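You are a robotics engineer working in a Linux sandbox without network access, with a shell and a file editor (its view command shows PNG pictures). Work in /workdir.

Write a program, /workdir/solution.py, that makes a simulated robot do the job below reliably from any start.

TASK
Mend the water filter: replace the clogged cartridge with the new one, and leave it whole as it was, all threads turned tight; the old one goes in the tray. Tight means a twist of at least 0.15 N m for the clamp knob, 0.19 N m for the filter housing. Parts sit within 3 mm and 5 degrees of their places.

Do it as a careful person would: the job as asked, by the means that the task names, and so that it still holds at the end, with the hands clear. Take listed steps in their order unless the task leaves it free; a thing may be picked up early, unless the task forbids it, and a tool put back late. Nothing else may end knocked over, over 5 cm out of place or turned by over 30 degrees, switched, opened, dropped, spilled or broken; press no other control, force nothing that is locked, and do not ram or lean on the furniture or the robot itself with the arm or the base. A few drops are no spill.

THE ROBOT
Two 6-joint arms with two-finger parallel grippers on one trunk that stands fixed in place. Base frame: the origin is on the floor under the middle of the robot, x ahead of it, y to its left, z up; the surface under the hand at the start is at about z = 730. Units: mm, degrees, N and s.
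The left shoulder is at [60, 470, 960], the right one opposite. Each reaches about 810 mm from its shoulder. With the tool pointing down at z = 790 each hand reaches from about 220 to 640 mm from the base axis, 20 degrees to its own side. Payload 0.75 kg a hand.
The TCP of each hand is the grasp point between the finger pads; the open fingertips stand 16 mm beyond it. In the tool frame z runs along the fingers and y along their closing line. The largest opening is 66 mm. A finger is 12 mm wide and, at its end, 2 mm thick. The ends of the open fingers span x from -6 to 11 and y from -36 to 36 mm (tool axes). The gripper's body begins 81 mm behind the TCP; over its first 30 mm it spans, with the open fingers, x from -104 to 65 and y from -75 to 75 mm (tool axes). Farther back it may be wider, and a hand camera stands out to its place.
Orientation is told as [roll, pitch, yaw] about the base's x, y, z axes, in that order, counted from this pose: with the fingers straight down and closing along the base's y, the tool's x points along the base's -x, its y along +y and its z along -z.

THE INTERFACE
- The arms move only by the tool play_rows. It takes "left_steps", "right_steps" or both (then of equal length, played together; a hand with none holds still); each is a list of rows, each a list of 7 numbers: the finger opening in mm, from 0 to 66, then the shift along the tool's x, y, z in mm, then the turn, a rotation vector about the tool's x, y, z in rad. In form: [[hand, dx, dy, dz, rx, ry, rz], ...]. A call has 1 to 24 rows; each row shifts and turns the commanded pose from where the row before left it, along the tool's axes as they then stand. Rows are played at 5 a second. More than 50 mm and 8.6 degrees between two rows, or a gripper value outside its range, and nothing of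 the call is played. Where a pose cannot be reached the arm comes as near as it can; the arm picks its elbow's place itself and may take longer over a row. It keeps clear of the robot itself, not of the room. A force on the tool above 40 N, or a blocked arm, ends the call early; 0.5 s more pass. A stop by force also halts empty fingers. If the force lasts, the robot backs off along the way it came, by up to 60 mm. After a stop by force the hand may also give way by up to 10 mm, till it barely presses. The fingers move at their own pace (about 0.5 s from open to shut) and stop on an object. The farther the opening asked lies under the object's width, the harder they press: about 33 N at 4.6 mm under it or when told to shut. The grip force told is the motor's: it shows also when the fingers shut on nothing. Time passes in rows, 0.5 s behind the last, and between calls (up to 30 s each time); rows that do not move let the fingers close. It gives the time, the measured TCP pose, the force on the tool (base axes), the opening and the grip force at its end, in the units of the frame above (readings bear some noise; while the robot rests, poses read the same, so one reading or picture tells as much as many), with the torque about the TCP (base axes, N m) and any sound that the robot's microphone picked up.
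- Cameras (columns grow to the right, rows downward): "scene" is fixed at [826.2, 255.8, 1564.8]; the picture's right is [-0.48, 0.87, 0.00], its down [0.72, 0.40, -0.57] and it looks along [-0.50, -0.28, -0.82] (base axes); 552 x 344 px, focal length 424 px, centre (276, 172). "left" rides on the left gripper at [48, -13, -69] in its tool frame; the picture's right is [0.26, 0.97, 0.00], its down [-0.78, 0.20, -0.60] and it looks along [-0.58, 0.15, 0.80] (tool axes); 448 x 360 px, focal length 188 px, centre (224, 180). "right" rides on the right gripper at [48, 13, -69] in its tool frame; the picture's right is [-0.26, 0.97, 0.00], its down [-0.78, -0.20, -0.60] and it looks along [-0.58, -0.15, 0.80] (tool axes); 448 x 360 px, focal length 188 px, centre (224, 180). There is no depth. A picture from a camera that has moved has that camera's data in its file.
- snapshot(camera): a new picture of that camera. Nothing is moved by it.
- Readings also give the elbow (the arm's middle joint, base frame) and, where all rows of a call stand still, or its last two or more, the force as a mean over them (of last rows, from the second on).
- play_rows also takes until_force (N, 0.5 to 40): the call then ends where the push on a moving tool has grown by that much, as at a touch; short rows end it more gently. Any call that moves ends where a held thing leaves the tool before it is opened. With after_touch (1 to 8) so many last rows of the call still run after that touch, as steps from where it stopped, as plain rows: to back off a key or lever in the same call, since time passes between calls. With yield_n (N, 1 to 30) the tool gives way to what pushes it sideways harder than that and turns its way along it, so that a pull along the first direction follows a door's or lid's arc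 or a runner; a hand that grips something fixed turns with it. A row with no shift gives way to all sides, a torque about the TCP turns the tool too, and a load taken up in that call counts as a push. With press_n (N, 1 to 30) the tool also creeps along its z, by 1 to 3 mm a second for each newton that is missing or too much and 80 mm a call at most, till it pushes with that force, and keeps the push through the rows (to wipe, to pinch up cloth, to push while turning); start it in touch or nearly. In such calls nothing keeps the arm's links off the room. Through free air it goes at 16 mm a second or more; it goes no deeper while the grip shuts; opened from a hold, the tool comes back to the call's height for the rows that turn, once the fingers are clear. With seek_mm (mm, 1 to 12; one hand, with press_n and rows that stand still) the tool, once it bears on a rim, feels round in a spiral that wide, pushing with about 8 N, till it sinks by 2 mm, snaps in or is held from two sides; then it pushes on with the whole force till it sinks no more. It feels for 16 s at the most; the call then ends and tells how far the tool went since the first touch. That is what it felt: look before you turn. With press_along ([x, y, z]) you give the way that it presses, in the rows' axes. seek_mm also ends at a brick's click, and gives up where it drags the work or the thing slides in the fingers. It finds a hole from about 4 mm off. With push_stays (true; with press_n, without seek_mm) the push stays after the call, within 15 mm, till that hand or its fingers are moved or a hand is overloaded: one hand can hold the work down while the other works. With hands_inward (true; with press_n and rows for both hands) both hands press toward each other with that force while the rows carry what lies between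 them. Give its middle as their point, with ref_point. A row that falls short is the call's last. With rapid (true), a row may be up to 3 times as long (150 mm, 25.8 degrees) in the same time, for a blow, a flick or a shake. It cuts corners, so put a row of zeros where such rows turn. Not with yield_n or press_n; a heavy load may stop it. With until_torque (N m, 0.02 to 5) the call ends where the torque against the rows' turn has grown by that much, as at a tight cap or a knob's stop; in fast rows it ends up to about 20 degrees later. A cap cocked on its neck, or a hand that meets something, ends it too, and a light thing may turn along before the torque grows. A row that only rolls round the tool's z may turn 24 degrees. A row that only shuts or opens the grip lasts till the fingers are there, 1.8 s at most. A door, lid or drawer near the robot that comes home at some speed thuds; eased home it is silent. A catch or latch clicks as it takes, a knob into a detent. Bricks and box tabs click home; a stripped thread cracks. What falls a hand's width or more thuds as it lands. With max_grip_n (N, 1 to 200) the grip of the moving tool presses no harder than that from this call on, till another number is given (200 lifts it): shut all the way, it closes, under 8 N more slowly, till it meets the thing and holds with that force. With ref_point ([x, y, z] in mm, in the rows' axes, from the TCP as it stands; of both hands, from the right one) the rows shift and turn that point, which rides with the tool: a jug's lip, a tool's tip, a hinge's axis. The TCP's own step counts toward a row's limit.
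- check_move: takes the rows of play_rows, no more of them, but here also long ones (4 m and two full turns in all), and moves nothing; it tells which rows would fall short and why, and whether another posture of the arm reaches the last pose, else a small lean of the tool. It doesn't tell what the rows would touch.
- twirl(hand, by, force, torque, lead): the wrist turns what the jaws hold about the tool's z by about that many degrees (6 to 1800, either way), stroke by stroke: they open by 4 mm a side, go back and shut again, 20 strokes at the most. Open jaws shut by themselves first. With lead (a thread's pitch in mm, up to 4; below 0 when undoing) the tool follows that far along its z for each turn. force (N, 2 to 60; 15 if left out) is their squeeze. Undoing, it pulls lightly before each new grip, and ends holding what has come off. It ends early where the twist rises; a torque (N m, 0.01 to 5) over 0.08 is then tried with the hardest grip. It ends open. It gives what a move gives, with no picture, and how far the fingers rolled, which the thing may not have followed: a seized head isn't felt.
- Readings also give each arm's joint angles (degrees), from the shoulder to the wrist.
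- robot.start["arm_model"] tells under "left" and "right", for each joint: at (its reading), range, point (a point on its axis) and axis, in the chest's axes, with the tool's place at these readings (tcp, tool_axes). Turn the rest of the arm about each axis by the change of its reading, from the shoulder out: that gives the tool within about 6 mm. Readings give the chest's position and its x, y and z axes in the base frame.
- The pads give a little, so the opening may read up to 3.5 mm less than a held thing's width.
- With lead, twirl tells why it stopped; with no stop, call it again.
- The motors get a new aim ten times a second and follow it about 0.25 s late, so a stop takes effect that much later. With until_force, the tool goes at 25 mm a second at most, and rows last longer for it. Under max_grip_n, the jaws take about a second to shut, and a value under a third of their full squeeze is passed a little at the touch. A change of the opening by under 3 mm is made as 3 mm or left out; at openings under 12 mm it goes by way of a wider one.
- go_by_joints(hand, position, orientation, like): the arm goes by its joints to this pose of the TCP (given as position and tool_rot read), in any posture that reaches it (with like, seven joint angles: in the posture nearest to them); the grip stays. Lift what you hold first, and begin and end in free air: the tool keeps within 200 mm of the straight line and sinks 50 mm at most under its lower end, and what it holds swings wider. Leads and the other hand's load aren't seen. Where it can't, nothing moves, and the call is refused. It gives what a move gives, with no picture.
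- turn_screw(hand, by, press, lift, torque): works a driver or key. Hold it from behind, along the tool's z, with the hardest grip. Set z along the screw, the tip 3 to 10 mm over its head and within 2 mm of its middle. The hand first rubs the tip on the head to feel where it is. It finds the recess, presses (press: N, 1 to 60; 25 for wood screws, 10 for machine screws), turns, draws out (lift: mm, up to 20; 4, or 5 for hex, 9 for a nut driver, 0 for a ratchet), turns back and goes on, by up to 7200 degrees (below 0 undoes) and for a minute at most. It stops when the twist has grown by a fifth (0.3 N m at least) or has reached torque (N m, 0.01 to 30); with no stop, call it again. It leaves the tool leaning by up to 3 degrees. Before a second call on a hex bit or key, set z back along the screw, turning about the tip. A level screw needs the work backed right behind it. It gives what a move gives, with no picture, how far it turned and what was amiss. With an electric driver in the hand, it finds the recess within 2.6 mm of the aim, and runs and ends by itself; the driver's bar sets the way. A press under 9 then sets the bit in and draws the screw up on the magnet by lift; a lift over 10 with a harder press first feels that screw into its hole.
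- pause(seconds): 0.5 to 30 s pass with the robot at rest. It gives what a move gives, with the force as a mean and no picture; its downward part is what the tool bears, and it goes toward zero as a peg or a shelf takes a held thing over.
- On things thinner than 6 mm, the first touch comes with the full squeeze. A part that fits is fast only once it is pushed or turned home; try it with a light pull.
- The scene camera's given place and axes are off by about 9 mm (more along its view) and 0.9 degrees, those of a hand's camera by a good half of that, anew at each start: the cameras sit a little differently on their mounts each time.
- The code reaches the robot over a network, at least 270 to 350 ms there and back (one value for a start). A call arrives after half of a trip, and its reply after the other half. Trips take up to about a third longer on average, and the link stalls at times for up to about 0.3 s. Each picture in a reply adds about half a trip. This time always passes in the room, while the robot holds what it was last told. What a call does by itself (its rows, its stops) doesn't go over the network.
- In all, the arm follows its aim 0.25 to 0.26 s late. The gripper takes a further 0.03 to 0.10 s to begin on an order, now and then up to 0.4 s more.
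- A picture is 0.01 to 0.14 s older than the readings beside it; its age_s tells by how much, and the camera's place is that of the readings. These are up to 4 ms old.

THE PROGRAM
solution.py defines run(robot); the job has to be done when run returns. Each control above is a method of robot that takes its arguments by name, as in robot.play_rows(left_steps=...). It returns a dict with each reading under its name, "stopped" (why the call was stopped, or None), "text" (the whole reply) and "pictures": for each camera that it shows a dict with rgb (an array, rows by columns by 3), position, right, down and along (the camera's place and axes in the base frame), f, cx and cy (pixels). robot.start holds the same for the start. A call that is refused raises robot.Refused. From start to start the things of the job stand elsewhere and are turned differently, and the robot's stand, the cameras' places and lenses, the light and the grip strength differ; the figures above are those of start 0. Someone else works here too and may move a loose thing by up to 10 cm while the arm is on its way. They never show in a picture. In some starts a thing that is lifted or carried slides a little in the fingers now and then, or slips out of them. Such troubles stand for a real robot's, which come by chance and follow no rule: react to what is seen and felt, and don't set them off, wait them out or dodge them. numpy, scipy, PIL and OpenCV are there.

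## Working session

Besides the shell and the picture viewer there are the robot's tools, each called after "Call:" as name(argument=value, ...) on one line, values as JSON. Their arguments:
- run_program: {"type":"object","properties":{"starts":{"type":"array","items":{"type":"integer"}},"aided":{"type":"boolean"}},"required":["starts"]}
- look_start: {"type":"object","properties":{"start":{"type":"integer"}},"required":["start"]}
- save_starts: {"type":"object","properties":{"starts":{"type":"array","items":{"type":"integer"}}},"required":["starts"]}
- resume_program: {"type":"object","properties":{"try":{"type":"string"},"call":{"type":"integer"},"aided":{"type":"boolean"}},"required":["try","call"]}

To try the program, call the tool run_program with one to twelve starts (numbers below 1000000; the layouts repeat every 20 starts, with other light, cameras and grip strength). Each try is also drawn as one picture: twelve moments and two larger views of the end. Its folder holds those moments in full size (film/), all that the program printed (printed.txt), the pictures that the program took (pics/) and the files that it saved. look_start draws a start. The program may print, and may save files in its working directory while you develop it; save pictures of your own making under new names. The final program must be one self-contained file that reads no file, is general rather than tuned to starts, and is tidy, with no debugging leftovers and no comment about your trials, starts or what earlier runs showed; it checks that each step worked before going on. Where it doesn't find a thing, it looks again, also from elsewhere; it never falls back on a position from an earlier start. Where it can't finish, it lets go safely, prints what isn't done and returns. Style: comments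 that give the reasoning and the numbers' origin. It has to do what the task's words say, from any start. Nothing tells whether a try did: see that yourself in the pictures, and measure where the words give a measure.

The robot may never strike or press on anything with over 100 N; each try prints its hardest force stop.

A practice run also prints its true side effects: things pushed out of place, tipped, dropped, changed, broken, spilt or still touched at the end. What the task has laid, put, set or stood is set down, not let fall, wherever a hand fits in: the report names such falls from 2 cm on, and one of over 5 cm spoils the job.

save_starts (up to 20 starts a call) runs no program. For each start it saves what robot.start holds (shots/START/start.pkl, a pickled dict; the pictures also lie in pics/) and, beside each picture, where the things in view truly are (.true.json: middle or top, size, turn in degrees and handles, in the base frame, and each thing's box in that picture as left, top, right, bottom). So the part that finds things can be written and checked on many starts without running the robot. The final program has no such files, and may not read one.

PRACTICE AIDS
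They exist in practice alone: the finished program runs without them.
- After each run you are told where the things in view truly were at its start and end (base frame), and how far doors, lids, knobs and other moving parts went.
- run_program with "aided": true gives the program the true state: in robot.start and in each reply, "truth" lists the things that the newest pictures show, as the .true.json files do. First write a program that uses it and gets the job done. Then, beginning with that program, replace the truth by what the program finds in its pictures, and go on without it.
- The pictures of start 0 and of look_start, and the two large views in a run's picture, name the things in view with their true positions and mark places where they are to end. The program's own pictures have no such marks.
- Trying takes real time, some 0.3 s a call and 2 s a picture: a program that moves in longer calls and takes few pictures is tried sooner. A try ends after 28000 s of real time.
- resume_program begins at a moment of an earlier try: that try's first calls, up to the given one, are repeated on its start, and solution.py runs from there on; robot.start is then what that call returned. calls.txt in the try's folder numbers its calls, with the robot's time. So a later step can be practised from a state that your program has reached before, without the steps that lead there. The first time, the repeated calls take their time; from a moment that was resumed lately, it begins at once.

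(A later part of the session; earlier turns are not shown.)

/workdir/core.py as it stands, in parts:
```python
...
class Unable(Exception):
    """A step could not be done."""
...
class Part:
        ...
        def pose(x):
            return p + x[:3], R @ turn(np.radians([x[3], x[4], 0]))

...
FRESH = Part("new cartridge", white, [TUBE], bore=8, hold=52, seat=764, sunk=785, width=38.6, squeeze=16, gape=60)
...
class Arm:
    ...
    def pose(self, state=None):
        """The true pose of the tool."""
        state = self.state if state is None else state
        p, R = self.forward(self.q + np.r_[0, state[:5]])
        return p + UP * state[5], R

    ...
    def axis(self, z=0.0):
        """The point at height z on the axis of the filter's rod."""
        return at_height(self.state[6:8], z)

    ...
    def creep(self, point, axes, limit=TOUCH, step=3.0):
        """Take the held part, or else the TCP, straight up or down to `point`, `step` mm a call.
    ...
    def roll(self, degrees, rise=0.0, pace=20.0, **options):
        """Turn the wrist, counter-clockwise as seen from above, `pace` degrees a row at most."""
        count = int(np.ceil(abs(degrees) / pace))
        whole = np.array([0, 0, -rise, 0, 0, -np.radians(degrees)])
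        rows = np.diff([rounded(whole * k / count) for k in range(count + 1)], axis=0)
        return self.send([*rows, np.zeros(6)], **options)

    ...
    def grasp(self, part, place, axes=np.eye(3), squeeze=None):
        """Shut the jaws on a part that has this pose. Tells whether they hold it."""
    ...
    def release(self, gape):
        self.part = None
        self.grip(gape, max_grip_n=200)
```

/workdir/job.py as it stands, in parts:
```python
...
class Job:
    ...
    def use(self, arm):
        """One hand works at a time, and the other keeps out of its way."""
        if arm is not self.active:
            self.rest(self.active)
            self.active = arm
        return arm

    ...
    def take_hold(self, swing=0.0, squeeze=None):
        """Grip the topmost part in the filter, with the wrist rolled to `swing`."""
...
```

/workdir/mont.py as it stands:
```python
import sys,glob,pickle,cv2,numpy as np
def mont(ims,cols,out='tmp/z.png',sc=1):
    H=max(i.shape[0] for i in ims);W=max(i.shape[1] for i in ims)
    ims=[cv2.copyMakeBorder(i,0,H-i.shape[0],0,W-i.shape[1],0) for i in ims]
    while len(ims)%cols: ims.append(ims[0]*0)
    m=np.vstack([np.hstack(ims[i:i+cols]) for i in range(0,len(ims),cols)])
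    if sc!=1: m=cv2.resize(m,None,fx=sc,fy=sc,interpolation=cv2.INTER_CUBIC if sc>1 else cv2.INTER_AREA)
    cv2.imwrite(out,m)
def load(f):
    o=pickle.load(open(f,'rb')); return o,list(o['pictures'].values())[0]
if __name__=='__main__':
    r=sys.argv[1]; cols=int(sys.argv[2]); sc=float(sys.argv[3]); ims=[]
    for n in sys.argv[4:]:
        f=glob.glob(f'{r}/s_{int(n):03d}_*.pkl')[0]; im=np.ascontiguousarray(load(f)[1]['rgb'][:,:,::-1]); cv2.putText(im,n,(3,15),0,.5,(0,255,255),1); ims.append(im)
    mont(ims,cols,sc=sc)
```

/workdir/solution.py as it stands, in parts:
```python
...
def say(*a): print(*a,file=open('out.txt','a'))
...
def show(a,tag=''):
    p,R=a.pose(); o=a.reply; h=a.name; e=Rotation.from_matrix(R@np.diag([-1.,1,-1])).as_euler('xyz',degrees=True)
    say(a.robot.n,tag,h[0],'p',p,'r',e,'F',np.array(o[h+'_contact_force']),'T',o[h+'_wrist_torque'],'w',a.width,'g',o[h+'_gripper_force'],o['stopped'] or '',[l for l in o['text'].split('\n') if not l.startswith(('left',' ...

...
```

```bash
cd /workdir; sed -n 1,340p job.py
```

```text
# ---------------------------------------------------------------- the job

WORK_DISTANCE = 530.0       # from the right shoulder: up to here the upright hand can lift the housing clear
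SWING = 145.0               # half a stroke; the wrist rolls 170 degrees either way
CLUTCH = 12.0               # N; so light a grip slips on a seated thread before it does harm
# Free table between the robot and the filter, far enough apart for the gripper's body. Both hands reach
# the cartridges' place. In its yard a hand has the reach and the room to stand a fallen cartridge up.
PARKING = {HOUSING: (330, -330), KNOB: (325, -180), PLATE: (320, -95), CLOGGED: (335, 0), FRESH: (335, 0)}
YARD = {"left": (310, 280), "right": (380, -490)}
INWARD = {"left": -1, "right": 1}
BESIDE = [(0, 0), (-50, 0), (0, -50), (0, 50), (-50, -50), (-50, 50)]       # if such a place is taken
REST = {"left": np.array([330.0, 330.0, 1000.0]), "right": np.array([330.0, -300.0, 1000.0])}
# Where things are looked for first: the filter before the robot, the others to its left.
LOOK_AT = {"filter": np.array([500.0, -80.0, 0.0]), "cartridge": np.array([500.0, 70.0, 790.0]),
           "tray": np.array([500.0, 230.0, 0.0])}
# Where to look from, relative to where a thing is expected: first at that place, then round it.
AROUND = [(0, 0), (-90, 0), (0, 110), (0, -110), (90, 0), (-90, 110), (-90, -110), (0, 220), (0, -220)]
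# Aims round the rod's middle, closer together than the 1.6 mm of play that the seal plate has on it.
SEARCH = [(0, 0)] * 2 + [r * about_z(a)[:2, 0] for r, step in ((1.2, 60), (2.3, 30)) for a in range(0, 360, step)]
LEANS = (*range(0, 41, 5), -15, -30)
SWINGS = (0, -30, 30, -60, 60, -90, 90, -140, 140)
AMPLE = 8.0                 # so much room round the hand covers the errors of seeing and moving


def roomiest(options, room):
    """The first option with ample room, or else the one with the most.

    The hand's bulk is a box with empty corners, so an overlap of up to 20 mm with it may yet be free.
    """
    best, most = None, -20.0
    for option in options:
        if most < AMPLE and (found := room(*option)) > most:
            best, most = option, found
    return best


class Job:
    """The steps of the repair. Each works from the state kept here, so it can be taken up again after a mishap."""

    def __init__(self, robot):
        self.left, self.right = Arm(robot, "left"), Arm(robot, "right")
        self.active = self.right
        self.stack = [CLOGGED, PLATE, KNOB, HOUSING]            # the parts on the rod, from below
        self.rise = 0.0                                         # how far the topmost is over its seat
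        self.loose = {FRESH: (LOOK_AT["cartridge"], np.eye(3))}  # the other parts' poses, as last known
        self.missed = []                                        # the grips that have failed since the last good one
        self.home = None                                        # where the filter stood before it was drawn nearer

    # ---- finding things

    def shapes(self):
        """What is to be seen of the filter. The grey seal plate stands out too little to be of use."""
        top = [part for part in self.stack if part is not PLATE][-1:]
        return OPEN_FILTER + [shape for part in top for shape in seated(part, self.rise * (part is self.stack[-1]))]

    def rest(self, arm):
        arm.travel(REST[arm.name], arm.facing(REST[arm.name]))

    def use(self, arm):
        """One hand works at a time, and the other keeps out of its way."""
        if arm is not self.active:
            self.rest(self.active)
            self.active = arm
        return arm

    def views(self, arm, target, height, back=0.0):
        """Pictures of the table round `target`, each from another place."""
        for offset in AROUND:
            point = at_height(target, height) + [*offset, 0]
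            axes = arm.facing(point)
            out = -axes[:, 0]
            point = point - out * max(back, arm.distance(point) - arm.span(height) + 5)
            if point[0] > 200 and arm.distance(point) > 200:
                arm.travel(point, axes)
                yield arm.picture()

    def survey(self, arm):
        """Find the filter, and learn the arm's errors from three views of it."""
        self.use(arm)
        pictures = [View(arm.robot.start["pictures"][arm.name], arm.balance)]
        for view in self.views(arm, LOOK_AT["filter"], 1020, back=110):
            pictures.append(view)
            share = arm.find_mount(pictures[-2:])
            arm.place_camera(view)
            guess = guess_filter(view, True)
            say(arm.robot.n, 'survey', arm.name, 'mount %.2f' % share, guess)  #dbg
            if share > 0.5 and guess is not None and arm.sight(view, self.shapes(), guess) and self.confirm(arm):
                return
        raise Unable("the %s hand's camera does not find the filter" % arm.name)

    def confirm(self, arm):
        """Look at the filter from both sides and from nearer by, and see that the clogged end is where it should be."""
        clogged = []
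        for back, height, swing in ((90, 980, 35), (90, 980, -35), (50, 945, 0)):
            point = arm.axis(height)
            point = point + arm.facing(point)[:, 0] * max(back, arm.distance(point) - arm.span(height) + 5)
            arm.travel(point, arm.facing(point, swing=swing))
            view = arm.picture()
            ok = arm.sight(view, self.shapes())
            say(arm.robot.n, 'confirm', ok, arm.fitting, np.round(arm.state, 2).tolist())  #dbg
            if ok:
                carbon = arm.axis() - about_z(arm.state[8])[:, 1] * SPACING
                clogged.append(warmth_inside(view, arm.axis()) - warmth_inside(view, carbon))
        say('   clogged', np.array(clogged))  #dbg
        return len(clogged) >= 2 and np.mean(clogged) > 10

    def look(self):
        """A picture of the filter from where the right hand is; it brings the rod's place up to date."""
        arm = self.right
        view = arm.picture()
        found = arm.sight(view, self.shapes()) or arm.sight(view, self.shapes(), arm.state[6:])
        say(arm.robot.n, 'look', found, arm.fitting, np.round(arm.state, 2).tolist())  #dbg
        if arm.part:
            arm.check_hold(view)
        return found

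    def measure_rise(self):
        """See how far the topmost part is over its seat, with the open jaws round it. Tells whether it was seen."""
        arm, part = self.right, self.stack[-1]
        view, most, rise = arm.picture(), 0.25, None
        for guess in (self.rise, 0.0, 5.0, 10.0, 15.0):
            seen, _, share = part.fit(view, arm.axis(part.seat + guess + part.hold), np.eye(3),
                                      np.array([0.7, 0.7, 5.0]), 0.3, (6, 4, 2, 2))
            if share > most:
                most, rise = share + 0.04, seen[2] - part.seat - part.hold
        say(arm.robot.n, 'rise', part.name, rise, 'share %.2f' % (most - 0.04))  #dbg
        if rise is not None:
            self.rise = rise
        return rise is not None

    def hover(self, z, axes):
        """Bring the held part, or the empty hand, over the rod; follow the filter if it has been moved."""
        arm = self.right
        for _ in range(4):
            arm.travel(*arm.pose_for(arm.axis(z), axes))
            if not self.look():
                self.find_filter()
            elif np.linalg.norm((arm.place() - arm.axis())[:2]) < 5 and arm.place()[2] > z - 8:
                return
        raise Unable("the hand does not get over the filter")

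    def centre_camera(self):
        """Place the right camera exactly against the axis about which the wrist rolls.

        If it is placed wrongly, the housing seems to go round a small circle as the wrist rolls over it.
        """
        arm = self.right
        self.hover(CLEAR + TIPS + 5, arm.facing(arm.axis(), swing=95))
        arm.relax()
        terms, seen = [], []
        for swing in (95, -25, -SWING):
            arm.roll(swing - arm.swing())
            place, _, share = HOUSING.fit(arm.picture(), arm.axis(HOUSING.seat + HOUSING.hold), np.eye(3), 6.0, 0.3, (8, 5, 3, 2))
            terms.append(np.c_[np.eye(2), arm.pose()[1][:2, :2]])
            seen.append(place[:2])
        x, squares, _, _ = np.linalg.lstsq(np.vstack(terms), np.hstack(seen), rcond=None)
        say('   camera off', np.round(x[2:], 2).tolist(), np.round(squares, 3).tolist())  #dbg
        if squares[0] < 0.5 and np.linalg.norm(x[2:]) < 4:
            arm.mount = arm.mount[0] - [*x[2:], 0], arm.mount[1]

    def find_filter(self):
        arm = self.right
        for view in self.views(arm, arm.axis(), 1020, back=90):
            guess = guess_filter(view, HOUSING in self.stack)
            if guess is not None and arm.sight(view, self.shapes(), guess):
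                return
        raise Unable("the filter is not to be seen")

    def on_base(self, point):
        x, y, _ = (point - self.right.axis()) @ about_z(self.right.state[8])
        return abs(x) < 60 and -187 < y < 77

    def locate(self, view, part):
        """Bring a loose part's pose up to date from a picture. Tells whether the part is in it."""
        last = self.loose[part]
        # A first guess may be 12 mm off, which is the more pixels the nearer the part is.
        reaches = max(8, int(12 * view.f / np.linalg.norm(view.p - last[0]))), 8, 5, 3, 2
        guesses = part.standing(view, TABLE + 3) + [last[0]] * int(stands(last[1]))
        fits = [part.fit(view, p, np.eye(3), 6.0, 0.5, reaches) for p in guesses]
        # It may stand on the table, the 8 mm board or the tray's floor; the carbon block's parts are higher.
        fits = [fit for fit in fits if abs(fit[0][2] - part.hold - TABLE - 3) < 18]
        if part in (FRESH, CLOGGED) and not any(share > 0.65 for _, _, share in fits):
            guesses = part.lying(view, TABLE + 3) + [last] * (not stands(last[1]))
            lying = [part.fit(view, p, R, 6.0, 6.0, (reaches[0],) + reaches) for p, R in guesses]
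            fits += [(p, R, share) for p, R, share in lying
                     if abs(part.middle(p, R)[2] - part.extent - TABLE - 6) < 18 and not stands(R)]
        say('   locate', part.name, [(np.round(p, 1).tolist(), np.round(R[:, 2], 2).tolist(), round(float(share), 2)) for p, R, share in sorted(fits, key=lambda f: -f[2])[:2]])  #dbg
        # The white base has edges like a cartridge's. Away from where the part was, more has to fit.
        fits = [(p, R, share + 0.15 * (np.linalg.norm(part.middle(p, R) - part.middle(*last)) < 30))
                for p, R, share in fits if not self.on_base(part.middle(p, R))]
        p, R, share = max(fits, key=lambda fit: fit[2], default=(*last, 0))
        if share < 0.6:
            return False
        self.loose[part] = (p, np.eye(3)) if stands(R) else part.reversed(p, R) if R[:, 2] @ last[1][:, 2] < 0 else (p, R)
        return True

    def find(self, arm, part):
        """Look for a loose part, with the other hand too if need be. Gives the picture that shows it."""
        for arm in (arm, self.left if arm is self.right else self.right):
            # At this height the fingers pass over the tap.
            for view in self.views(self.use(arm), self.loose[part][0], max(950, TABLE + part.height + 170), back=40):
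                if self.locate(view, part):
                    return view
        raise Unable("the %s is not to be seen" % part.name)

    def find_tray(self, near):
        """The middle of the tray's floor."""
        for view in self.views(self.left, near, 980, back=50):
            room = tray_room(view)
            say('   tray room', room.max(), CELLS[room > room.max() - 3].mean(0))  #dbg
            # Of the whole tray it is 65 mm; where a part of it is hidden, it is less and the middle is wrong.
            if room.max() > 58:
                return at_height(CELLS[room > room.max() - 3].mean(0), TRAY_FLOOR)
        raise Unable("the tray is not to be seen")

    # ---- taking up and setting down

    def room(self, arm, part, p, R):
        """How well a tool pose suits: its distance from the other things, up to AMPLE, if it is within reach."""
        if not all(arm.reaches(point, R, part.gape) for point in (p, at_height(p, arm.clearance + part.hold))):
            return -np.inf
        frame = about_z(self.right.state[8])
        # Each thing is a box (middle, half sizes) widened by a radius, with the height of its top.
        things = [(self.right.axis() + frame[:, 1] * y, frame, half, radius, top) for y, half, radius, top in
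                  [(-55, (56, 127), 5, 764), (-SPACING, (0, 0), 29, 884), (-200, (0, 40), 8, 926),
                   (0, (0, 0), 20 if self.stack else 3, ROD_TOP)]]
        for other, (place, axes) in self.loose.items():
            if other is not part:
                radius = other.extent if stands(axes) else np.hypot(other.extent, other.height / 2)
                things.append((other.middle(place, axes), frame, (0, 0), radius, place[2] + other.over(axes) - TIPS))
        points = arm.bulk(part.gape) @ R.T + p
        return min(AMPLE, *(np.maximum(np.linalg.norm(np.maximum(abs((points - middle) @ axes)[:, :2] - half, 0), axis=1)
                                     - radius, points[:, 2] - top).min() for middle, axes, half, radius, top in things))

    def plan(self, arm, part, leans):
        """The next grip on a loose part, on its way into the hand `arm`.

        Gives the hand, the part's pose, the tool's axes, and what is then to be done with the part.
        """
        place, axes = self.loose[part]
        hands = sorted((self.left, self.right), key=lambda hand: hand.distance(place))
        if stands(axes):
            options = [(hand, (place, axes), hand.facing(place, lean, swing), action)
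                       for hand, allowed, action in [(arm, leans, None)] + [(hand, LEANS, self.park) for hand in hands]
                       for lean in allowed for swing in SWINGS if lean == 0 or abs(swing) <= 60]
        else:
            ends = sorted([(place, axes), part.reversed(place, axes)],
                          key=lambda end: abs(wrapped(heading(end[1][:, 2]) - hands[0].bearing(place))))
            tilts = [(-30, 0, self.stand_up)] + [(lean, roll, self.lay_down)
                                                 for roll in (0, 14, -14, 28, -28) for lean in (0, 15, -15, 30, 45)]
            options = [(hand, (p, R), turn(R[:, 2] * np.radians(roll)) @ leaning(heading(R[:, 2]), lean), action)
                       for hand in hands for lean, roll, action in tilts for p, R in ends]

        def room(hand, pose, tool, _):
            tried = any(np.linalg.norm(p - pose[0]) < 15 and np.linalg.norm(rotvec(R.T @ tool)) < 0.2 for p, R in self.missed)
            return self.room(hand, part, pose[0], tool) - 6 * tried

        option = roomiest(options, room)
        say('   plan', part.name, option and (option[0].name, [o is option for o in options].index(True), 'room %.1f' % room(*option), option[3] and option[3].__name__))  #dbg
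        if option is None:
            raise Unable("no hand can get at the %s" % part.name)
        return option

    def pick(self, arm, part, axes):
        """Take a loose part, which is looked at till the last, as it may be moved. Tells whether it is held."""
        place, lie = self.loose[part]
        arm.release(part.gape)
        for gap in (35, 12):
            arm.travel(place + UP * (part.over(lie) + gap), axes)
            if not self.locate(arm.picture(), part):
                return False
            (place, lie), (before, lay) = self.loose[part], (place, lie)
            if np.linalg.norm((place - before)[:2]) > 25 or lie[:, 2] @ lay[:, 2] < 0.95:
                return False
            if not stands(lie):
                axes = about_z(heading(lie[:, 2]) - heading(lay[:, 2])) @ axes
        # A lying cartridge's axis is but 20 mm over the table, and the fingertips are to stay off that.
        aim = place + UP * (0 if stands(lie) else 5)
        arm.creep(aim, axes, step=4)
        arm.relax()
        if arm.place()[2] < aim[2] + 6 and arm.grasp(part, place, lie):
            arm.check_hold(arm.picture())
            arm.creep(arm.place() + UP * 9, axes, limit=15)
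            return True
        arm.release(part.gape)
        arm.move(arm.place() + UP * (part.over(lie) + 15), step=8)
        return False

    def fetch(self, arm, part, leans=(0,)):
        """Get a loose part upright into this hand, with one of these leans, wherever and however it lies."""
        for _ in range(12):
            place = self.loose[part][0]
            self.find(min(self.left, self.right, key=lambda hand: hand.distance(place) - 60 * (hand is arm)), part)
            hand, self.loose[part], axes, action = self.plan(arm, part, leans)
            # Each hand has errors of its own, so it aims by what it has seen itself.
            if hand is not self.active:
                self.find(hand, part)
                hand, self.loose[part], axes, action = self.plan(arm, part, leans)
            self.missed.append((self.loose[part][0], axes))
            if self.pick(self.use(hand), part, axes):
                self.missed.clear()
                if action is None:
                    return
                action(hand)
        raise Unable("the %s could not be gripped" % part.name)

    def set_down(self, arm, spots, floor=TABLE, lean=0, swings=SWINGS[:5]):
        """Lower the held part onto the first of these spots that is free, and let go."""
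        part = arm.part
        upright = stands(leaning(0, lean) @ arm.held[1])
        z = floor + (part.hold if upright else part.extent)
        options = [(place, arm.facing(place, lean, swing)) for place in (at_height(spot, z) for spot in spots) for swing in swings]
        while option := roomiest(options, lambda place, axes: self.room(arm, part, *arm.pose_for(place, axes))):
            place, axes = option
            say('   set down', part.name, place, 'option', [o is option for o in options].index(True), 'room %.1f' % self.room(arm, part, *arm.pose_for(place, axes)))  #dbg
            options = [other for other in options if other[0] is not place]
            arm.travel(*arm.pose_for(place + UP * 55, axes))
            arm.check_hold(arm.picture())
            arm.move(*arm.pose_for(place + UP * 25, axes), step=8)
            # It may have slid unseen, but a touch more than 22 mm early is one on the tray's rim or the filter.
            if not arm.creep(place - UP * 18, axes, step=3.5) and arm.place()[2] < z + 22:
                arm.relax()
                lie = arm.pose()[1] @ arm.held[1]
                self.loose[part] = at_height(arm.place(), z), np.eye(3) if upright else lie
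                self.let_go(arm, part, lie)
                return
        raise Unable("there is no room to set the %s down" % part.name)

    def let_go(self, arm, part, lie=np.eye(3)):
        arm.release(part.gape)
        arm.move(arm.place() + UP * (part.over(lie) + 15), step=8)

    def park(self, arm):
        self.set_down(arm, np.add(PARKING[arm.part], BESIDE))

    def lay_down(self, arm):
        """Lay a lying cartridge in the yard, pointing away from the other things, where it can be taken with any lean."""
        lean = -np.degrees(np.arcsin(arm.pose()[1][2, 0]))
```

```bash
cd /workdir; sed -n 340,660p job.py; cat dev.py x.py mk.sh sh.sh sum.sh
```

```text
        lean = -np.degrees(np.arcsin(arm.pose()[1][2, 0]))
        self.set_down(arm, np.add(YARD[arm.name], BESIDE), lean=lean, swings=[-80 * INWARD[arm.name]])

    def stand_up(self, arm):
        """Stand a cartridge up by tipping the hand from a lean of -30 degrees to one of 60.

        The hand leans to the side, since leaning outward would straighten the wrist.
        """
        self.set_down(arm, np.add(YARD[arm.name], BESIDE), lean=60, swings=[95 * INWARD[arm.name]])
        self.rest(arm)

    def in_tray(self):
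        view = self.find(self.left, CLOGGED)
        say('   in tray by', at_cell(tray_room(view), CLOGGED.middle(*self.loose[CLOGGED])))  #dbg
        return at_cell(tray_room(view), CLOGGED.middle(*self.loose[CLOGGED])) > 15

    def discard(self):
        """Stand the old cartridge in the tray."""
        arm = self.use(self.left)
        tray = self.find_tray(LOOK_AT["tray"])
        if np.linalg.norm((self.loose[CLOGGED][0] - tray)[:2]) < 120 and self.in_tray():
            return
        # The lean leaves 60 mm of reach to spare, should the tray be moved meanwhile.
        least = arm.lean_for(at_height(tray, arm.clearance + CLOGGED.hold) - 60 * arm.facing(tray)[:, 0])
        self.fetch(arm, CLOGGED, [lean for lean in LEANS if lean >= least])
        # A last look is taken from beside the tray, where the cartridge does not hide it.
        self.set_down(arm, [self.find_tray(tray - [0, 110, 0])], TRAY_FLOOR)
        if not self.in_tray():
            raise Unable("the clogged cartridge is not in the tray")

    # ---- work on the filter

    def take_hold(self, swing=0.0, squeeze=None):
        """Grip the topmost part in the filter, with the wrist rolled to `swing`."""
        arm, part = self.use(self.right), self.stack[-1]
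        arm.release(part.gape)
        z = part.seat + self.rise + part.hold
        axes = arm.facing(arm.axis(), swing=swing)
        if np.linalg.norm(arm.place() - arm.axis(z)) < 12:
            arm.roll(swing - arm.swing())
            self.look()
        else:
            self.hover(max(z + part.over(np.eye(3)), ROD_TOP + 6) + 12, axes)
        off = arm.place() - arm.axis(z)
        say('   off', off)  #dbg
        # A grip much off the axis walks the loose filter about. Stiction allows no small correction, only a hop.
        if np.linalg.norm(off[:2]) > 1.8 or abs(off[2]) > 3:
            if off[2] < 12:
                arm.move(arm.axis(z + 12), axes, step=8)
            arm.creep(arm.axis(z), axes)
            arm.relax()
        if arm.place()[2] > z + 6 or not arm.grasp(part, arm.axis(z), squeeze=squeeze):
            raise Unable("the jaws missed the %s" % part.name)

    def draw_off(self):
        """Lift the held part off the rod. Tells whether it was free to come."""
        arm, part = self.right, self.right.part
        axes = arm.pose()[1]
        if not arm.creep(arm.place() + UP * 12, axes, limit=11):
            arm.relax()
            return False
        arm.creep(arm.axis(ROD_TOP + 7 + part.hold), axes, limit=20, step=5)
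        self.stack.pop()
        self.rise = 0.0
        return True

    def take_out(self, part):
        """Take the topmost part out of the filter and stand it on the table."""
        arm = self.right
        stroke = part.pitch * 2 * SWING / 360
        for count in range(1, 16):
            if part not in self.stack:
                return
            self.take_hold(-SWING if part.pitch else 0)
            if part.pitch:
                arm.roll(2 * SWING, rise=stroke)
                show(arm, 'undo %d' % count)  #dbg
                self.rise += stroke
            # The jaws lose a little of each stroke, so the first pull comes a third of a turn late.
            free = self.rise >= part.thread + part.pitch / 3
            self.rise = min(self.rise, part.thread)
            if free and self.draw_off():
                self.park(arm)
        raise Unable("the %s does not come off" % part.name)

    def thread_onto_rod(self):
        """Lower the held part onto its seat or the start of its thread; where it meets a rim, try beside."""
        arm, part = self.right, self.right.part
        # With the wrist rolled so, neither the part nor a finger hides the carbon block's housing.
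        axes = arm.facing(arm.axis(), swing=-15)
        self.hover(CLEAR + part.hold, axes)
        arm.creep(arm.axis(part.sunk + 18 + part.hold), axes, step=5)
        for offset in SEARCH:
            self.look()
            spot = arm.axis() + [*offset, 0]
            arm.creep(at_height(spot, part.seat + part.thread + part.hold - 6), axes, limit=12 if part is FRESH else TOUCH)
            foot = arm.place()[2] - part.hold
            say('   foot at %.1f' % foot, 'off', arm.place() - arm.axis(), offset)  #dbg
            if foot < part.sunk:
                arm.relax()
                arm.release(part.gape)
                self.stack.append(part)
                self.rise = max(part.thread, foot - part.seat) if part is not PLATE else 0.0
                del self.loose[part]
                return
            arm.creep(at_height(spot, foot + part.hold + 12), axes, limit=20, step=4)
        raise Unable("the %s does not go into its place" % part.name)

    def settle(self):
        """See that the cartridge is down on its seat; if it is wedged, press it on with a twist to and fro."""
        arm = self.right
        for _ in range(4):
            if self.measure_rise() and self.rise < 2.5:
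                self.rise = 0.0
                return
            self.take_hold(-15)
            arm.creep(arm.axis(FRESH.seat + FRESH.hold - 8), arm.pose()[1], limit=15)
            arm.roll(25)
            arm.roll(-25)
            arm.relax()
            arm.release(FRESH.gape)
        raise Unable("the new cartridge does not go down onto its seat")

    def tighten(self):
        """Turn the held part on in nudges, reading the twist at rest. Tells whether it got tight.

        After some 40 degrees of slipping, the jaws would begin to walk off it.
        """
        arm, part = self.right, self.right.part
        for _ in range(int(40 / part.nudge)):
            arm.roll(-part.nudge)
            say('   twist %.2f' % arm.twist, 'swing %.1f' % arm.swing(), arm.width, arm.force, arm.reply.get('heard') or '')  #dbg
            if arm.twist >= part.tight:
                return True
        return False

    def screw_on(self):
        """Run the topmost part down its thread with a light grip, then tighten it with a firm one."""
        arm, part = self.right, self.stack[-1]
        stroke = part.pitch * 2 * SWING / 360
        for _ in range(int(part.thread / stroke) + 7):
            self.take_hold(SWING, CLUTCH)
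            stopped = arm.roll(-2 * SWING, rise=-stroke, until_torque=0.08)
            show(arm, 'stroke')  #dbg
            self.rise = max(0.0, self.rise - stroke * (SWING - arm.swing()) / (2 * SWING))
            if not stopped and self.rise > 0:
                continue
            arm.release(part.gape)
            self.measure_rise()
            if stopped and self.rise > 1.5:
                # It binds before its seat, so it is cocked: back off and start afresh.
                self.take_hold(-SWING)
                arm.roll(2 * SWING, rise=stroke)
                self.rise = min(part.thread, self.rise + stroke)
            elif stopped:
                self.rise = 0.0
                for _ in range(2):
                    self.take_hold(20, squeeze=60)
                    if self.tighten():
                        return
        raise Unable("the %s does not get tight" % part.name)

    def put_in(self, part):
        arm = self.right
        if part not in self.stack:
            self.fetch(arm, part)
            self.thread_onto_rod()
        if part is FRESH:
            self.settle()
        if part.pitch:
            self.screw_on()
        self.let_go(arm, part)

    def grip_cap(self, farthest):
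        """Grip the housing with a lean that lets the hand go as far as to this point."""
        arm = self.use(self.right)
        z = HOUSING.seat + HOUSING.hold
        axes = arm.facing((arm.axis() + farthest) / 2, arm.lean_for(at_height(farthest, z + 50)))
        arm.release(HOUSING.gape)
        self.hover(z + 45, axes)
        arm.creep(arm.axis(z), axes, step=4)
        arm.relax()
        if not arm.grasp(HOUSING, arm.axis(z), squeeze=60):
            raise Unable("the jaws missed the housing")

    def slide(self, target):
        """Slide the filter by its housing till the rod stands at `target`.

        The soft arm trails by up to 30 mm, so the aim moves on by what is still missing. A slight lift
        eases the friction, which would else come near the 40 N at which the arm stops.
        """
        arm = self.right
        aim, axes = arm.pose()
        start, rod = arm.place(), arm.axis()
        way = (target - rod) / np.linalg.norm(target - rod)
        for _ in range(15):
            missing = (target - arm.axis()) @ way
            if missing < 4:
                break
            step = way * min(25, missing) + UP * np.clip((arm.force[2] + 2) / 4, -1, 1)
            arm.follow([(aim + step * share, axes) for share in np.linspace(0, 1, 8)[1:]], rest=0)
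            show(arm, 'slide')  #dbg
            aim = aim + step
            arm.state[6:8] = (rod + arm.place() - start)[:2]
        arm.relax()

    def draw_near(self):
        """Bring the filter to where the upright hand can work on it."""
        arm = self.right
        for _ in range(3):
            if arm.distance(arm.axis()) < WORK_DISTANCE + 8:
                return self.centre_camera()
            self.grip_cap(arm.axis())
            if self.home is None:
                self.home = arm.axis()
            # Along its length only: a pull across it would twist the housing and tip the base.
            line = arm.axis() + np.arange(-200, 200)[:, None] * about_z(arm.state[8])[:, 1]
            self.slide(min(line, key=lambda p: max(arm.distance(p), WORK_DISTANCE - 3) + 0.01 * np.linalg.norm(p - arm.axis())))
            self.let_go(arm, HOUSING)
            if not self.look():
                self.find_filter()
        raise Unable("the filter does not come within reach")

    def slide_home(self):
        """Slide the filter back. That may ease the housing, so it is tightened once more."""
        if self.home is not None:
            self.grip_cap(self.home)
            self.slide(self.home)
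            if not self.tighten():
                raise Unable("the housing does not get tight")
            self.let_go(self.right, HOUSING)

    def begin(self):
        self.survey(self.left)
        self.survey(self.right)
        self.left.clearance = 835.0         # from here on it passes over nothing higher than a cartridge

    # ---- mishaps

    def recover(self, trouble):
        """Empty the hand, and find out where a part that has slipped is now."""
        arm = self.active
        if isinstance(trouble, Lost):
            self.trace(trouble.arm, trouble.part)
        elif arm.part and arm.part not in self.stack:
            self.set_down(arm, np.vstack([np.add(PARKING[arm.part], BESIDE), np.add(YARD[arm.name], BESIDE)]))
        else:
            arm.relax()
            arm.release(HOUSING.gape)
        arm = self.active
        if arm.place()[2] < CLEAR + TIPS:
            arm.move(at_height(arm.place(), CLEAR + TIPS), step=10)

    def trace(self, arm, part):
        """A part that slipped over the rod may sit on it, which the jaws can feel; else it has to be looked for."""
        under = at_height(arm.place(), TABLE + part.hold)
        arm.release(part.gape)
        if part not in self.stack and arm is self.right and np.linalg.norm((under - arm.axis())[:2]) < 40:
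            self.stack.append(part)
            self.rise = part.thread
        if part in self.stack:
            try:
                self.take_hold()
                self.loose.pop(part, None)
                return self.let_go(arm, part)
            except Unable:
                self.stack.remove(part)
                self.rise = 0.0
                self.let_go(arm, part)
        self.loose[part] = under, np.eye(3)
        self.find(arm, part)

    def attempt(self, step, *parts):
        """Do a step, taking it up again after each mishap, of which it may have three."""
        trouble = None
        for _ in range(4):
            try:
                if trouble:
                    self.recover(trouble)
                return step(*parts)
            except Unable as error:
                print("Mishap:", error)
                say('MISHAP', error, self.active.robot.n)  #dbg
                trouble = error
        raise trouble

    def withdraw(self):
        """Leave both hands empty and clear of the things, as far as that can be done."""
        for step in (lambda: self.recover(None), lambda: self.rest(self.active)):
            try:
                step()
            except (Unable, self.active.robot.Refused) as error:
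                print("While withdrawing:", error)


def steps(job):
    return [("find the filter", job.begin),
            ("draw the filter within reach", job.draw_near),
            *[("take the %s out" % part.name, job.take_out, part) for part in (HOUSING, KNOB, PLATE, CLOGGED)],
            ("put the clogged cartridge in the tray", job.discard),
            *[("put the %s in" % part.name, job.put_in, part) for part in (FRESH, PLATE, KNOB, HOUSING)],
            ("slide the filter back", job.slide_home)]


def run(robot):
    job = Job(robot)
    todo = steps(job)
    try:
        while todo:
            job.attempt(*todo[0][1:])
            todo.pop(0)
        job.rest(job.active)
        print("Done.")
    except (Unable, robot.Refused) as error:
        print("Stopped:", error)
        job.withdraw()
        print("Not done:", "; ".join(name for name, *_ in todo) or "nothing")

# ======== dev only
import pickle, os, sys, time, traceback
np.set_printoptions(precision=1, suppress=True, linewidth=200)
def say(*a): print(*a,file=open('out.txt','a'))
class Log:
    def __init__(s,robot,n=0):
        s.r=robot; s.start=robot.start; s.Refused=robot.Refused; s.n=n; s.log=[]; s.last=robot.start; s.arms={}
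        pickle.dump(robot.start,open('start.pkl','wb'))
    def __getattr__(s,name):
        if name.startswith('__'): raise AttributeError(name)
        def call(**k):
            o=getattr(s.r,name)(**k); s.n+=1
            if name=='snapshot':
                o2=dict(o); o2['last']={a:b for a,b in s.last.items() if a!='pictures'}
                a=s.arms.get(k['camera'])
                if a: o2['arm']={x:y for x,y in a.__dict__.items() if x not in('robot','reply','part')}; o2['part']=a and a.part and a.part.name
                pickle.dump(o2,open(f"s_{s.n:03d}_{k['camera']}.pkl",'wb')); print(s.n,'snap',k['camera'],file=open('calls.log','a'))
            elif 'clock' in o:
                s.last=o; h=k.get('hand') or ('left' if 'left_steps' in k else 'right')
                ex={a:b for a,b in o.items() if a not in s.start and a!='truth' and 'elbow' not in a and 'allow' not in a and 'mean' not in a}
                print(f"{s.n} {name[:5]} {h[0]} t={o['clock']:.0f} p={o[h+'_position']} r={o[h+'_tool_rot']} F={o[h+'_contact_force']} T={o[h+'_wrist_torque']} w={o[h+'_gripper_width']} g={o[h+'_gripper_force']} {o['stopped'] or ''} {ex or ''}".replace(', ',','),file=open('calls.log','a'))
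                pickle.dump((s.n,name,k,{a:b for a,b in o.items() if a!='pictures'}),open('log.pkl','ab'))
            return o
        return call
def _names(): return {k:v for k,v in globals().items() if isinstance(v,Part) or k in('OPEN_FILTER',)}
def save_job(log,job,name):
    names={id(v):k for k,v in _names().items()}; names[id(log)]='log'
    class P(pickle.Pickler):
        def persistent_id(s,o): return names.get(id(o))
    P(open(f'state_{name}.pkl','wb')).dump((log.n,{k:(v.name if k=='active' else v.__dict__ if isinstance(v,Arm) else v) for k,v in job.__dict__.items()})); say('STATE',name,'call',log.n,'t',log.last['clock'])
def load_job(robot,path):
    log=Log(robot); names=_names(); names['log']=log
    class U(pickle.Unpickler):
        def persistent_load(s,k): return names[k]
    log.n,d=U(open(path,'rb')).load(); job=Job.__new__(Job)
    for k,v in d.items():
        if k in('left','right'): a=Arm.__new__(Arm); a.__dict__.update(v); v=a
        setattr(job,k,v)
    job.active=getattr(job,job.active)
    return log,job
def stages(robot,todo,resume=None):
    if resume: log,job=load_job(robot,'/workdir/runs/'+resume)
    else: log=Log(robot); job=Job(log)
    log.arms=dict(left=job.left,right=job.right); env=dict(globals(),job=job,log=log,r=job.right,l=job.left)
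    for name,code in todo:
        say('=====',name,code[:60])
        try: exec(code,env)
        except Exception: say(traceback.format_exc()); print(traceback.format_exc()[-300:]); break
        save_job(log,job,name)
def tr(log,*names,cam='right'):
    o=log.snapshot(camera=cam)
    for t in o.get('truth',[]):
        if t['name'] in names: say('   TRUE',t['name'],t['centre'],t['yaw'],t['tilt'])
def truth(o,name,near=None):
    ts=[x for x in o['truth'] if x['name']==name]
    if near is not None: ts.sort(key=lambda x:np.linalg.norm(np.array(x['centre'][:2])-near[:2]))
    return ts[0] if ts else None
def show(a,tag=''):
    p,R=a.pose(); o=a.reply; h=a.name; e=Rotation.from_matrix(R@np.diag([-1.,1,-1])).as_euler('xyz',degrees=True)
    say(a.robot.n,tag,h[0],'p',p,'r',e,'F',np.array(o[h+'_contact_force']),'T',o[h+'_wrist_torque'],'w',a.width,'g',o[h+'_gripper_force'],o['stopped'] or '',[l for l in o['text'].split('\n') if not l.startswith(('left','right','chest','clock'))] or '')

def full(robot,resume=None,first=0,last=99,extra=()):
    todo=[(str(k),f's=steps(job)[{k}]; say("#",s[0]); job.attempt(*s[1:])') for k in range(first,min(last+1,12))]
    stages(robot,todo+([('end','job.rest(job.active); print("Done",log.n,log.last["clock"])')] if last>=11 else [])+list(extra),resume)
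def run(robot):
    full(robot)
#!/bin/sh
cat core.py job.py dev.py "$@" > solution.py && python3 -m py_compile solution.py
#!/bin/sh
grep -v "move \[\|creep to\| look True\|confirm\|STATE\|undo\|   off\|hold .* 0.0 share" runs/$1/out.txt | sed 's/ \[\[-\?[0-9.]*, -\?[0-9.]*, -\?[0-9.]*, -\?[0-9.]*, -\?[0-9.]*, -\?[0-9.]*\], .*//; s/\(creep blocked at [0-9.]*\).*\(\[[^[]*\]\)\]$/\1 \2/; s/, /,/g; s/-\?0\.0,-\?0\.0,1\.0/up/g' | grep -v '^    \|^  File' | cut -c1-${2:-130}
#!/bin/sh
for d in runs/$1*; do echo "== $d"; grep "MISHAP\|hold .* [1-9][0-9]*\.0 share\|^Trace\|Error\|Unable\|foot at\|rise \|camera off\|in tray\|look False\|plan \|confirm False" $d/out.txt | sed 's/ off \[.*\] (/ (/; s/ tilt.*//; s/^ *//; s/\(\.[0-9]\)[0-9]\{4,\}/\1/; s/new cartridge/NEW/; s/clogged cartridge/OLD/; s/clamp //; s/seal //; s/, /,/g' | grep -v "plan [a-zA-Z]* ('right',0,'room 8.0',None)" | cut -c1-110 | tr '\n' '|'; echo; awk '/^# /{if(t)printf "[%s] ",t; t=""} /twist/{t=t" "$2} END{print "["t"]"}' $d/out.txt | sed 's/ 0\./ /g'; done
```

```bash
cd /workdir; python3 - <<'E'
import re
s=open('job.py').read()
s=s.replace('''    def take_hold(self, swing=0.0, squeeze=None):
        """Grip the topmost part in the filter, with the wrist rolled to `swing`."""
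        arm, part = self.use(self.right), self.stack[-1]
        arm.release(part.gape)
        z = part.seat + self.rise + part.hold
''','''    def take_hold(self, swing=0.0, squeeze=None, higher=0.0):
        """Grip the topmost part in the filter, with the wrist rolled to `swing`."""
        arm, part = self.use(self.right), self.stack[-1]
        arm.release(part.gape)
        z = part.seat + self.rise + part.hold + higher
''')
s=s.replace('''not arm.grasp(part, arm.axis(z), squeeze=squeeze):
            raise Unable("the jaws missed the %s" % part.name)''','''not arm.grasp(part, arm.axis(z - higher), squeeze=squeeze):
            raise Unable("the jaws missed the %s" % part.name)''')
s=s.replace('''            self.take_hold(-15)
            arm.creep(arm.axis(FRESH.seat + FRESH.hold - 8), arm.pose()[1], limit=15)
            arm.roll(25)
            arm.roll(-25)
''','''            # Held by its top, so that the gripper's body turns well over the carbon block's housing.
            self.take_hold(-15, higher=14)
            arm.creep(arm.axis(FRESH.seat + FRESH.hold - 8), arm.pose()[1], limit=15)
            for degrees in (25, -25):
                arm.roll(degrees, pace=10, until_torque=0.3)
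''')
open('job.py','w').write(s)
E
cat > head.py <<'E'
"""Replace the clogged cartridge of the water filter.

The right hand unscrews the housing and the clamp knob, takes the seal plate and the old cartridge off
the rod, and puts it all together again round the new cartridge. The left hand stands the old one in
the tray and hands over what the right one cannot reach.

The arms are soft and their readings are some millimetres off, while the seal plate has under 1 mm of
play on the rod. So each hand keeps fitting a model of the filter to its own camera's pictures, which
tells both where the filter is and how the arm errs, and it drives each joint through its friction.

Units are mm, degrees and N, in the base frame. A pose is a place p with axes R (as columns).
"""
E
cat > final.sh <<'E'
#!/bin/sh
cat head.py core.py job.py | grep -v '#dbg$' > solution.py && python3 -m py_compile solution.py && ! grep -n 'say(\|show(\|trace =\|dbg\|fitting ' solution.py | grep -v 'keeps fitting'; python3 -m pyflakes solution.py 2>/dev/null; wc -l solution.py; awk 'length>120' solution.py | wc -l
E
chmod +x final.sh; ./final.sh; cp solution.py tmp/final_v1.py
ls runs | tail; ls runs/031_start43 | grep -v '^s_' | head -30
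```

```text
1498 solution.py
9
025_start4
026_start4
027_start5
028_start8
029_start8
030_start8
031_start21
031_start43
031_start60
031_start87
calls.log
calls.txt
film
film.png
log.pkl
out.txt
pics
printed.txt
solution.py
start.pkl
state_0.pkl
state_1.pkl
state_10.pkl
state_11.pkl
state_2.pkl
state_3.pkl
state_4.pkl
state_5.pkl
state_6.pkl
state_7.pkl
state_8.pkl
state_9.pkl
state_end.pkl
```

Call:
run_program(starts=[102,129])

```text
start 102: the program ran to its end; ended at 1332 s after 855 calls; force stops 0; side effects: none; picture: runs/032_start102/film.png
truly, at the start (base frame, mm): water filter base middle [490.0, -155.0, 828.0], turned -90.0 degrees; new cartridge middle [475.0, 70.0, 774.0], turned -90.0 degrees; seal plate middle [490.0, -78.0, 844.0], turned -90.0 degrees; carbon block middle [490.0, -178.0, 800.0], turned -90.0 degrees; seal plate middle [490.0, -178.0, 844.0], turned -90.0 degrees; filter housing middle [490.0, -78.0, 824.0], turned -90.0 degrees; filter housing middle [490.0, -178.0, 824.0], turned -90.0 degrees; clogged cartridge middle [490.0, -78.0, 800.0], turned -90.0 degrees; filter scrap top [500.0, 220.0, 734.0], turned -90.0 degrees; cartridge board middle [475.0, 70.0, 734.0], turned -90.0 degrees; tray middle [500.0, 220.0, 746.0], turned -90.0 degrees
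truly, at the end (base frame, mm): water filter base middle [502.0, -161.0, 828.0], turned -88.0 degrees; new cartridge middle [500.0, -83.0, 800.0], turned -143.0 degrees; seal plate middle [499.0, -84.0, 844.0], turned -103.0 degrees; carbon block middle [503.0, -184.0, 800.0], turned -88.0 degrees; seal plate middle [503.0, -184.0, 844.0], turned -88.0 degrees; filter housing middle [499.0, -84.0, 824.0], turned 9.0 degrees; clamp knob middle [503.0, -184.0, 861.0], turned -88.0 degrees; filter housing middle [503.0, -184.0, 824.0], turned -88.0 degrees; clogged cartridge middle [501.0, 225.0, 770.0], turned -34.0 degrees; filter scrap top [500.0, 220.0, 734.0], turned -90.0 degrees; tray middle [500.0, 220.0, 746.0], turned -90.0 degrees; cartridge board middle [475.0, 70.0, 734.0], turned -90.0 degrees
Done.

start 129: the program ran to its end; ended at 1479 s after 910 calls; force stops 0; side effects: none; picture: runs/032_start129/film.png
truly, at the start (base frame, mm): water filter base middle [483.0, -111.0, 828.0], turned -90.0 degrees; new cartridge middle [475.0, 120.0, 774.0], turned -90.0 degrees; seal plate middle [484.0, -34.0, 844.0], turned -90.0 degrees; carbon block middle [483.0, -134.0, 800.0], turned -90.0 degrees; seal plate middle [483.0, -134.0, 844.0], turned -90.0 degrees; filter housing middle [484.0, -34.0, 824.0], turned -90.0 degrees; filter housing middle [483.0, -134.0, 824.0], turned -90.0 degrees; clogged cartridge middle [484.0, -34.0, 800.0], turned -90.0 degrees; filter scrap top [500.0, 270.0, 734.0], turned -90.0 degrees; cartridge board middle [475.0, 120.0, 734.0], turned -90.0 degrees; tray middle [500.0, 270.0, 746.0], turned -90.0 degrees
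truly, at the end (base frame, mm): water filter base middle [500.0, -114.0, 828.0], turned -85.0 degrees; new cartridge middle [494.0, -37.0, 800.0], turned -144.0 degrees; seal plate middle [494.0, -37.0, 844.0], turned -72.0 degrees; carbon block middle [502.0, -137.0, 800.0], turned -85.0 degrees; seal plate middle [502.0, -137.0, 844.0], turned -85.0 degrees; filter housing middle [493.0, -37.0, 824.0], turned 12.0 degrees; filter housing middle [502.0, -137.0, 824.0], turned -85.0 degrees; clogged cartridge middle [498.0, 275.0, 770.0], turned -34.0 degrees; filter scrap top [500.0, 270.0, 734.0], turned -90.0 degrees; tray middle [500.0, 270.0, 746.0], turned -90.0 degrees; cartridge board middle [475.0, 120.0, 734.0], turned -90.0 degrees
Mishap: the housing slipped out of the right hand
Mishap: the housing is not to be seen
Done.
```

```bash
cd /workdir; ls runs/032_start129; cat runs/032_start129/printed.txt; head -5 runs/032_start129/calls.txt; ls runs/032_start129/pics | wc -l
```

```text
calls.txt
film
film.png
pics
printed.txt
solution.py
Mishap: the housing slipped out of the right hand
Mishap: the housing is not to be seen
Done.
1 1.0 s go_by_joints
2 4.9 s play_rows
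3 5.9 s go_by_joints
4 9.6 s play_rows
5 10.0 s snapshot
236
```

View /workdir/runs/032_start129/film.png

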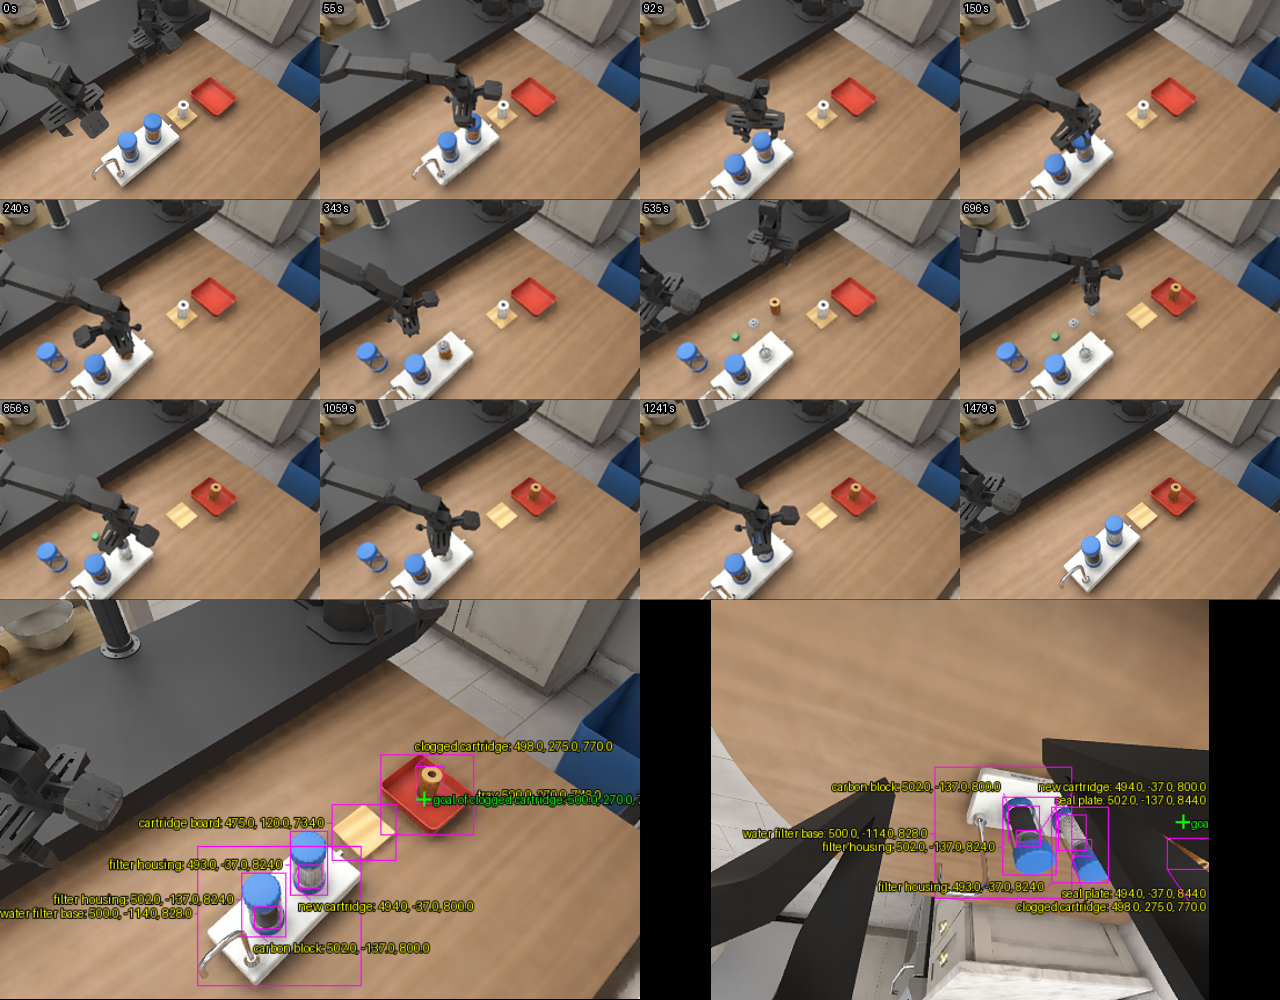

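```bash
cd /workdir; ls runs/032_start129/pics | grep png | tail -42 | tr '\n' ' '; echo; awk '$2>1180' runs/032_start129/calls.txt | grep -n "snapshot\|go_by" | tr '\n' '|' | cut -c1-1800; cat ov.py | head -40
```

```text
675_right.png 680_right.png 686_right.png 697_right.png 702_right.png 706_right.png 709_right.png 727_right.png 731_right.png 733_right.png 746_right.png 754_right.png 774_right.png 786_right.png 799_right.png 811_right.png 823_right.png 834_right.png 838_right.png 859_right.png 892_right.png 897_right.png 899_right.png 901_right.png 903_right.png 905_right.png 907_right.png 909_right.png 911_right.png 914_right.png 918_left.png 920_left.png 923_left.png 925_left.png 927_left.png 929_left.png 931_left.png 934_left.png 937_left.png 945_right.png 947_right.png 949_right.png 
12:752 1201.7 s snapshot|24:764 1224.5 s snapshot|35:775 1237.6 s snapshot|38:778 1241.5 s snapshot|59:799 1270.1 s snapshot|91:831 1313.4 s snapshot|94:834 1318.7 s go_by_joints|96:836 1323.4 s snapshot|98:838 1326.6 s snapshot|100:840 1328.9 s snapshot|102:842 1333.6 s snapshot|104:844 1336.2 s snapshot|106:846 1341.5 s snapshot|108:848 1346.4 s snapshot|110:850 1351.3 s snapshot|113:853 1359.4 s snapshot|117:857 1371.8 s snapshot|119:859 1374.9 s snapshot|121:861 1379.4 s snapshot|123:863 1383.6 s snapshot|125:865 1387.5 s snapshot|127:867 1390.6 s snapshot|129:869 1394.8 s snapshot|132:872 1402.6 s snapshot|135:875 1410.2 s snapshot|143:883 1432.1 s snapshot|145:885 1436.8 s snapshot|147:887 1441.1 s snapshot|
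import pickle,glob,cv2,numpy as np
from core import *
from mont import mont
np.set_printoptions(precision=2,suppress=True,linewidth=200)
def getview(run,n):
    f=glob.glob(f'{run}/s_{int(n):03d}_*.pkl')[0]; o=pickle.load(open(f,'rb')); name=list(o['pictures'])[0]
    v=View(o['pictures'][name],o['arm']['balance'] if 'arm' in o else 1.); a=None
    if 'arm' in o:
        a=Arm.__new__(Arm); a.__dict__.update(o['arm'])
        R=v.R@a.given_mount[1].T; a.q=a.inverse(v.p-R@a.given_mount[0],R,a.q); a.place_camera(v); a.part=None
    return v,a,o
def crop(v,centre,half,sc,curves=(),gain=1.):
    u=np.round(v.project(np.array(centre,float))).astype(int); M=np.array([[sc,0,-(u[0]-half)*sc],[0,sc,-(u[1]-half)*sc]],float)
    im=cv2.warpAffine(np.clip(v.rgb[:,:,::-1]*gain,0,255).astype(np.uint8),M,(2*half*sc,2*half*sc),flags=cv2.INTER_CUBIC)
    for P in curves:
        for x in (v.project(P)-u+half)*sc: cv2.circle(im,(int(round(x[0])),int(round(x[1]))),1,(0,0,255),-1)
    return im
exec(open('/workdir/dev.py').read()); np.set_printoptions(precision=2,suppress=True,linewidth=200)
```

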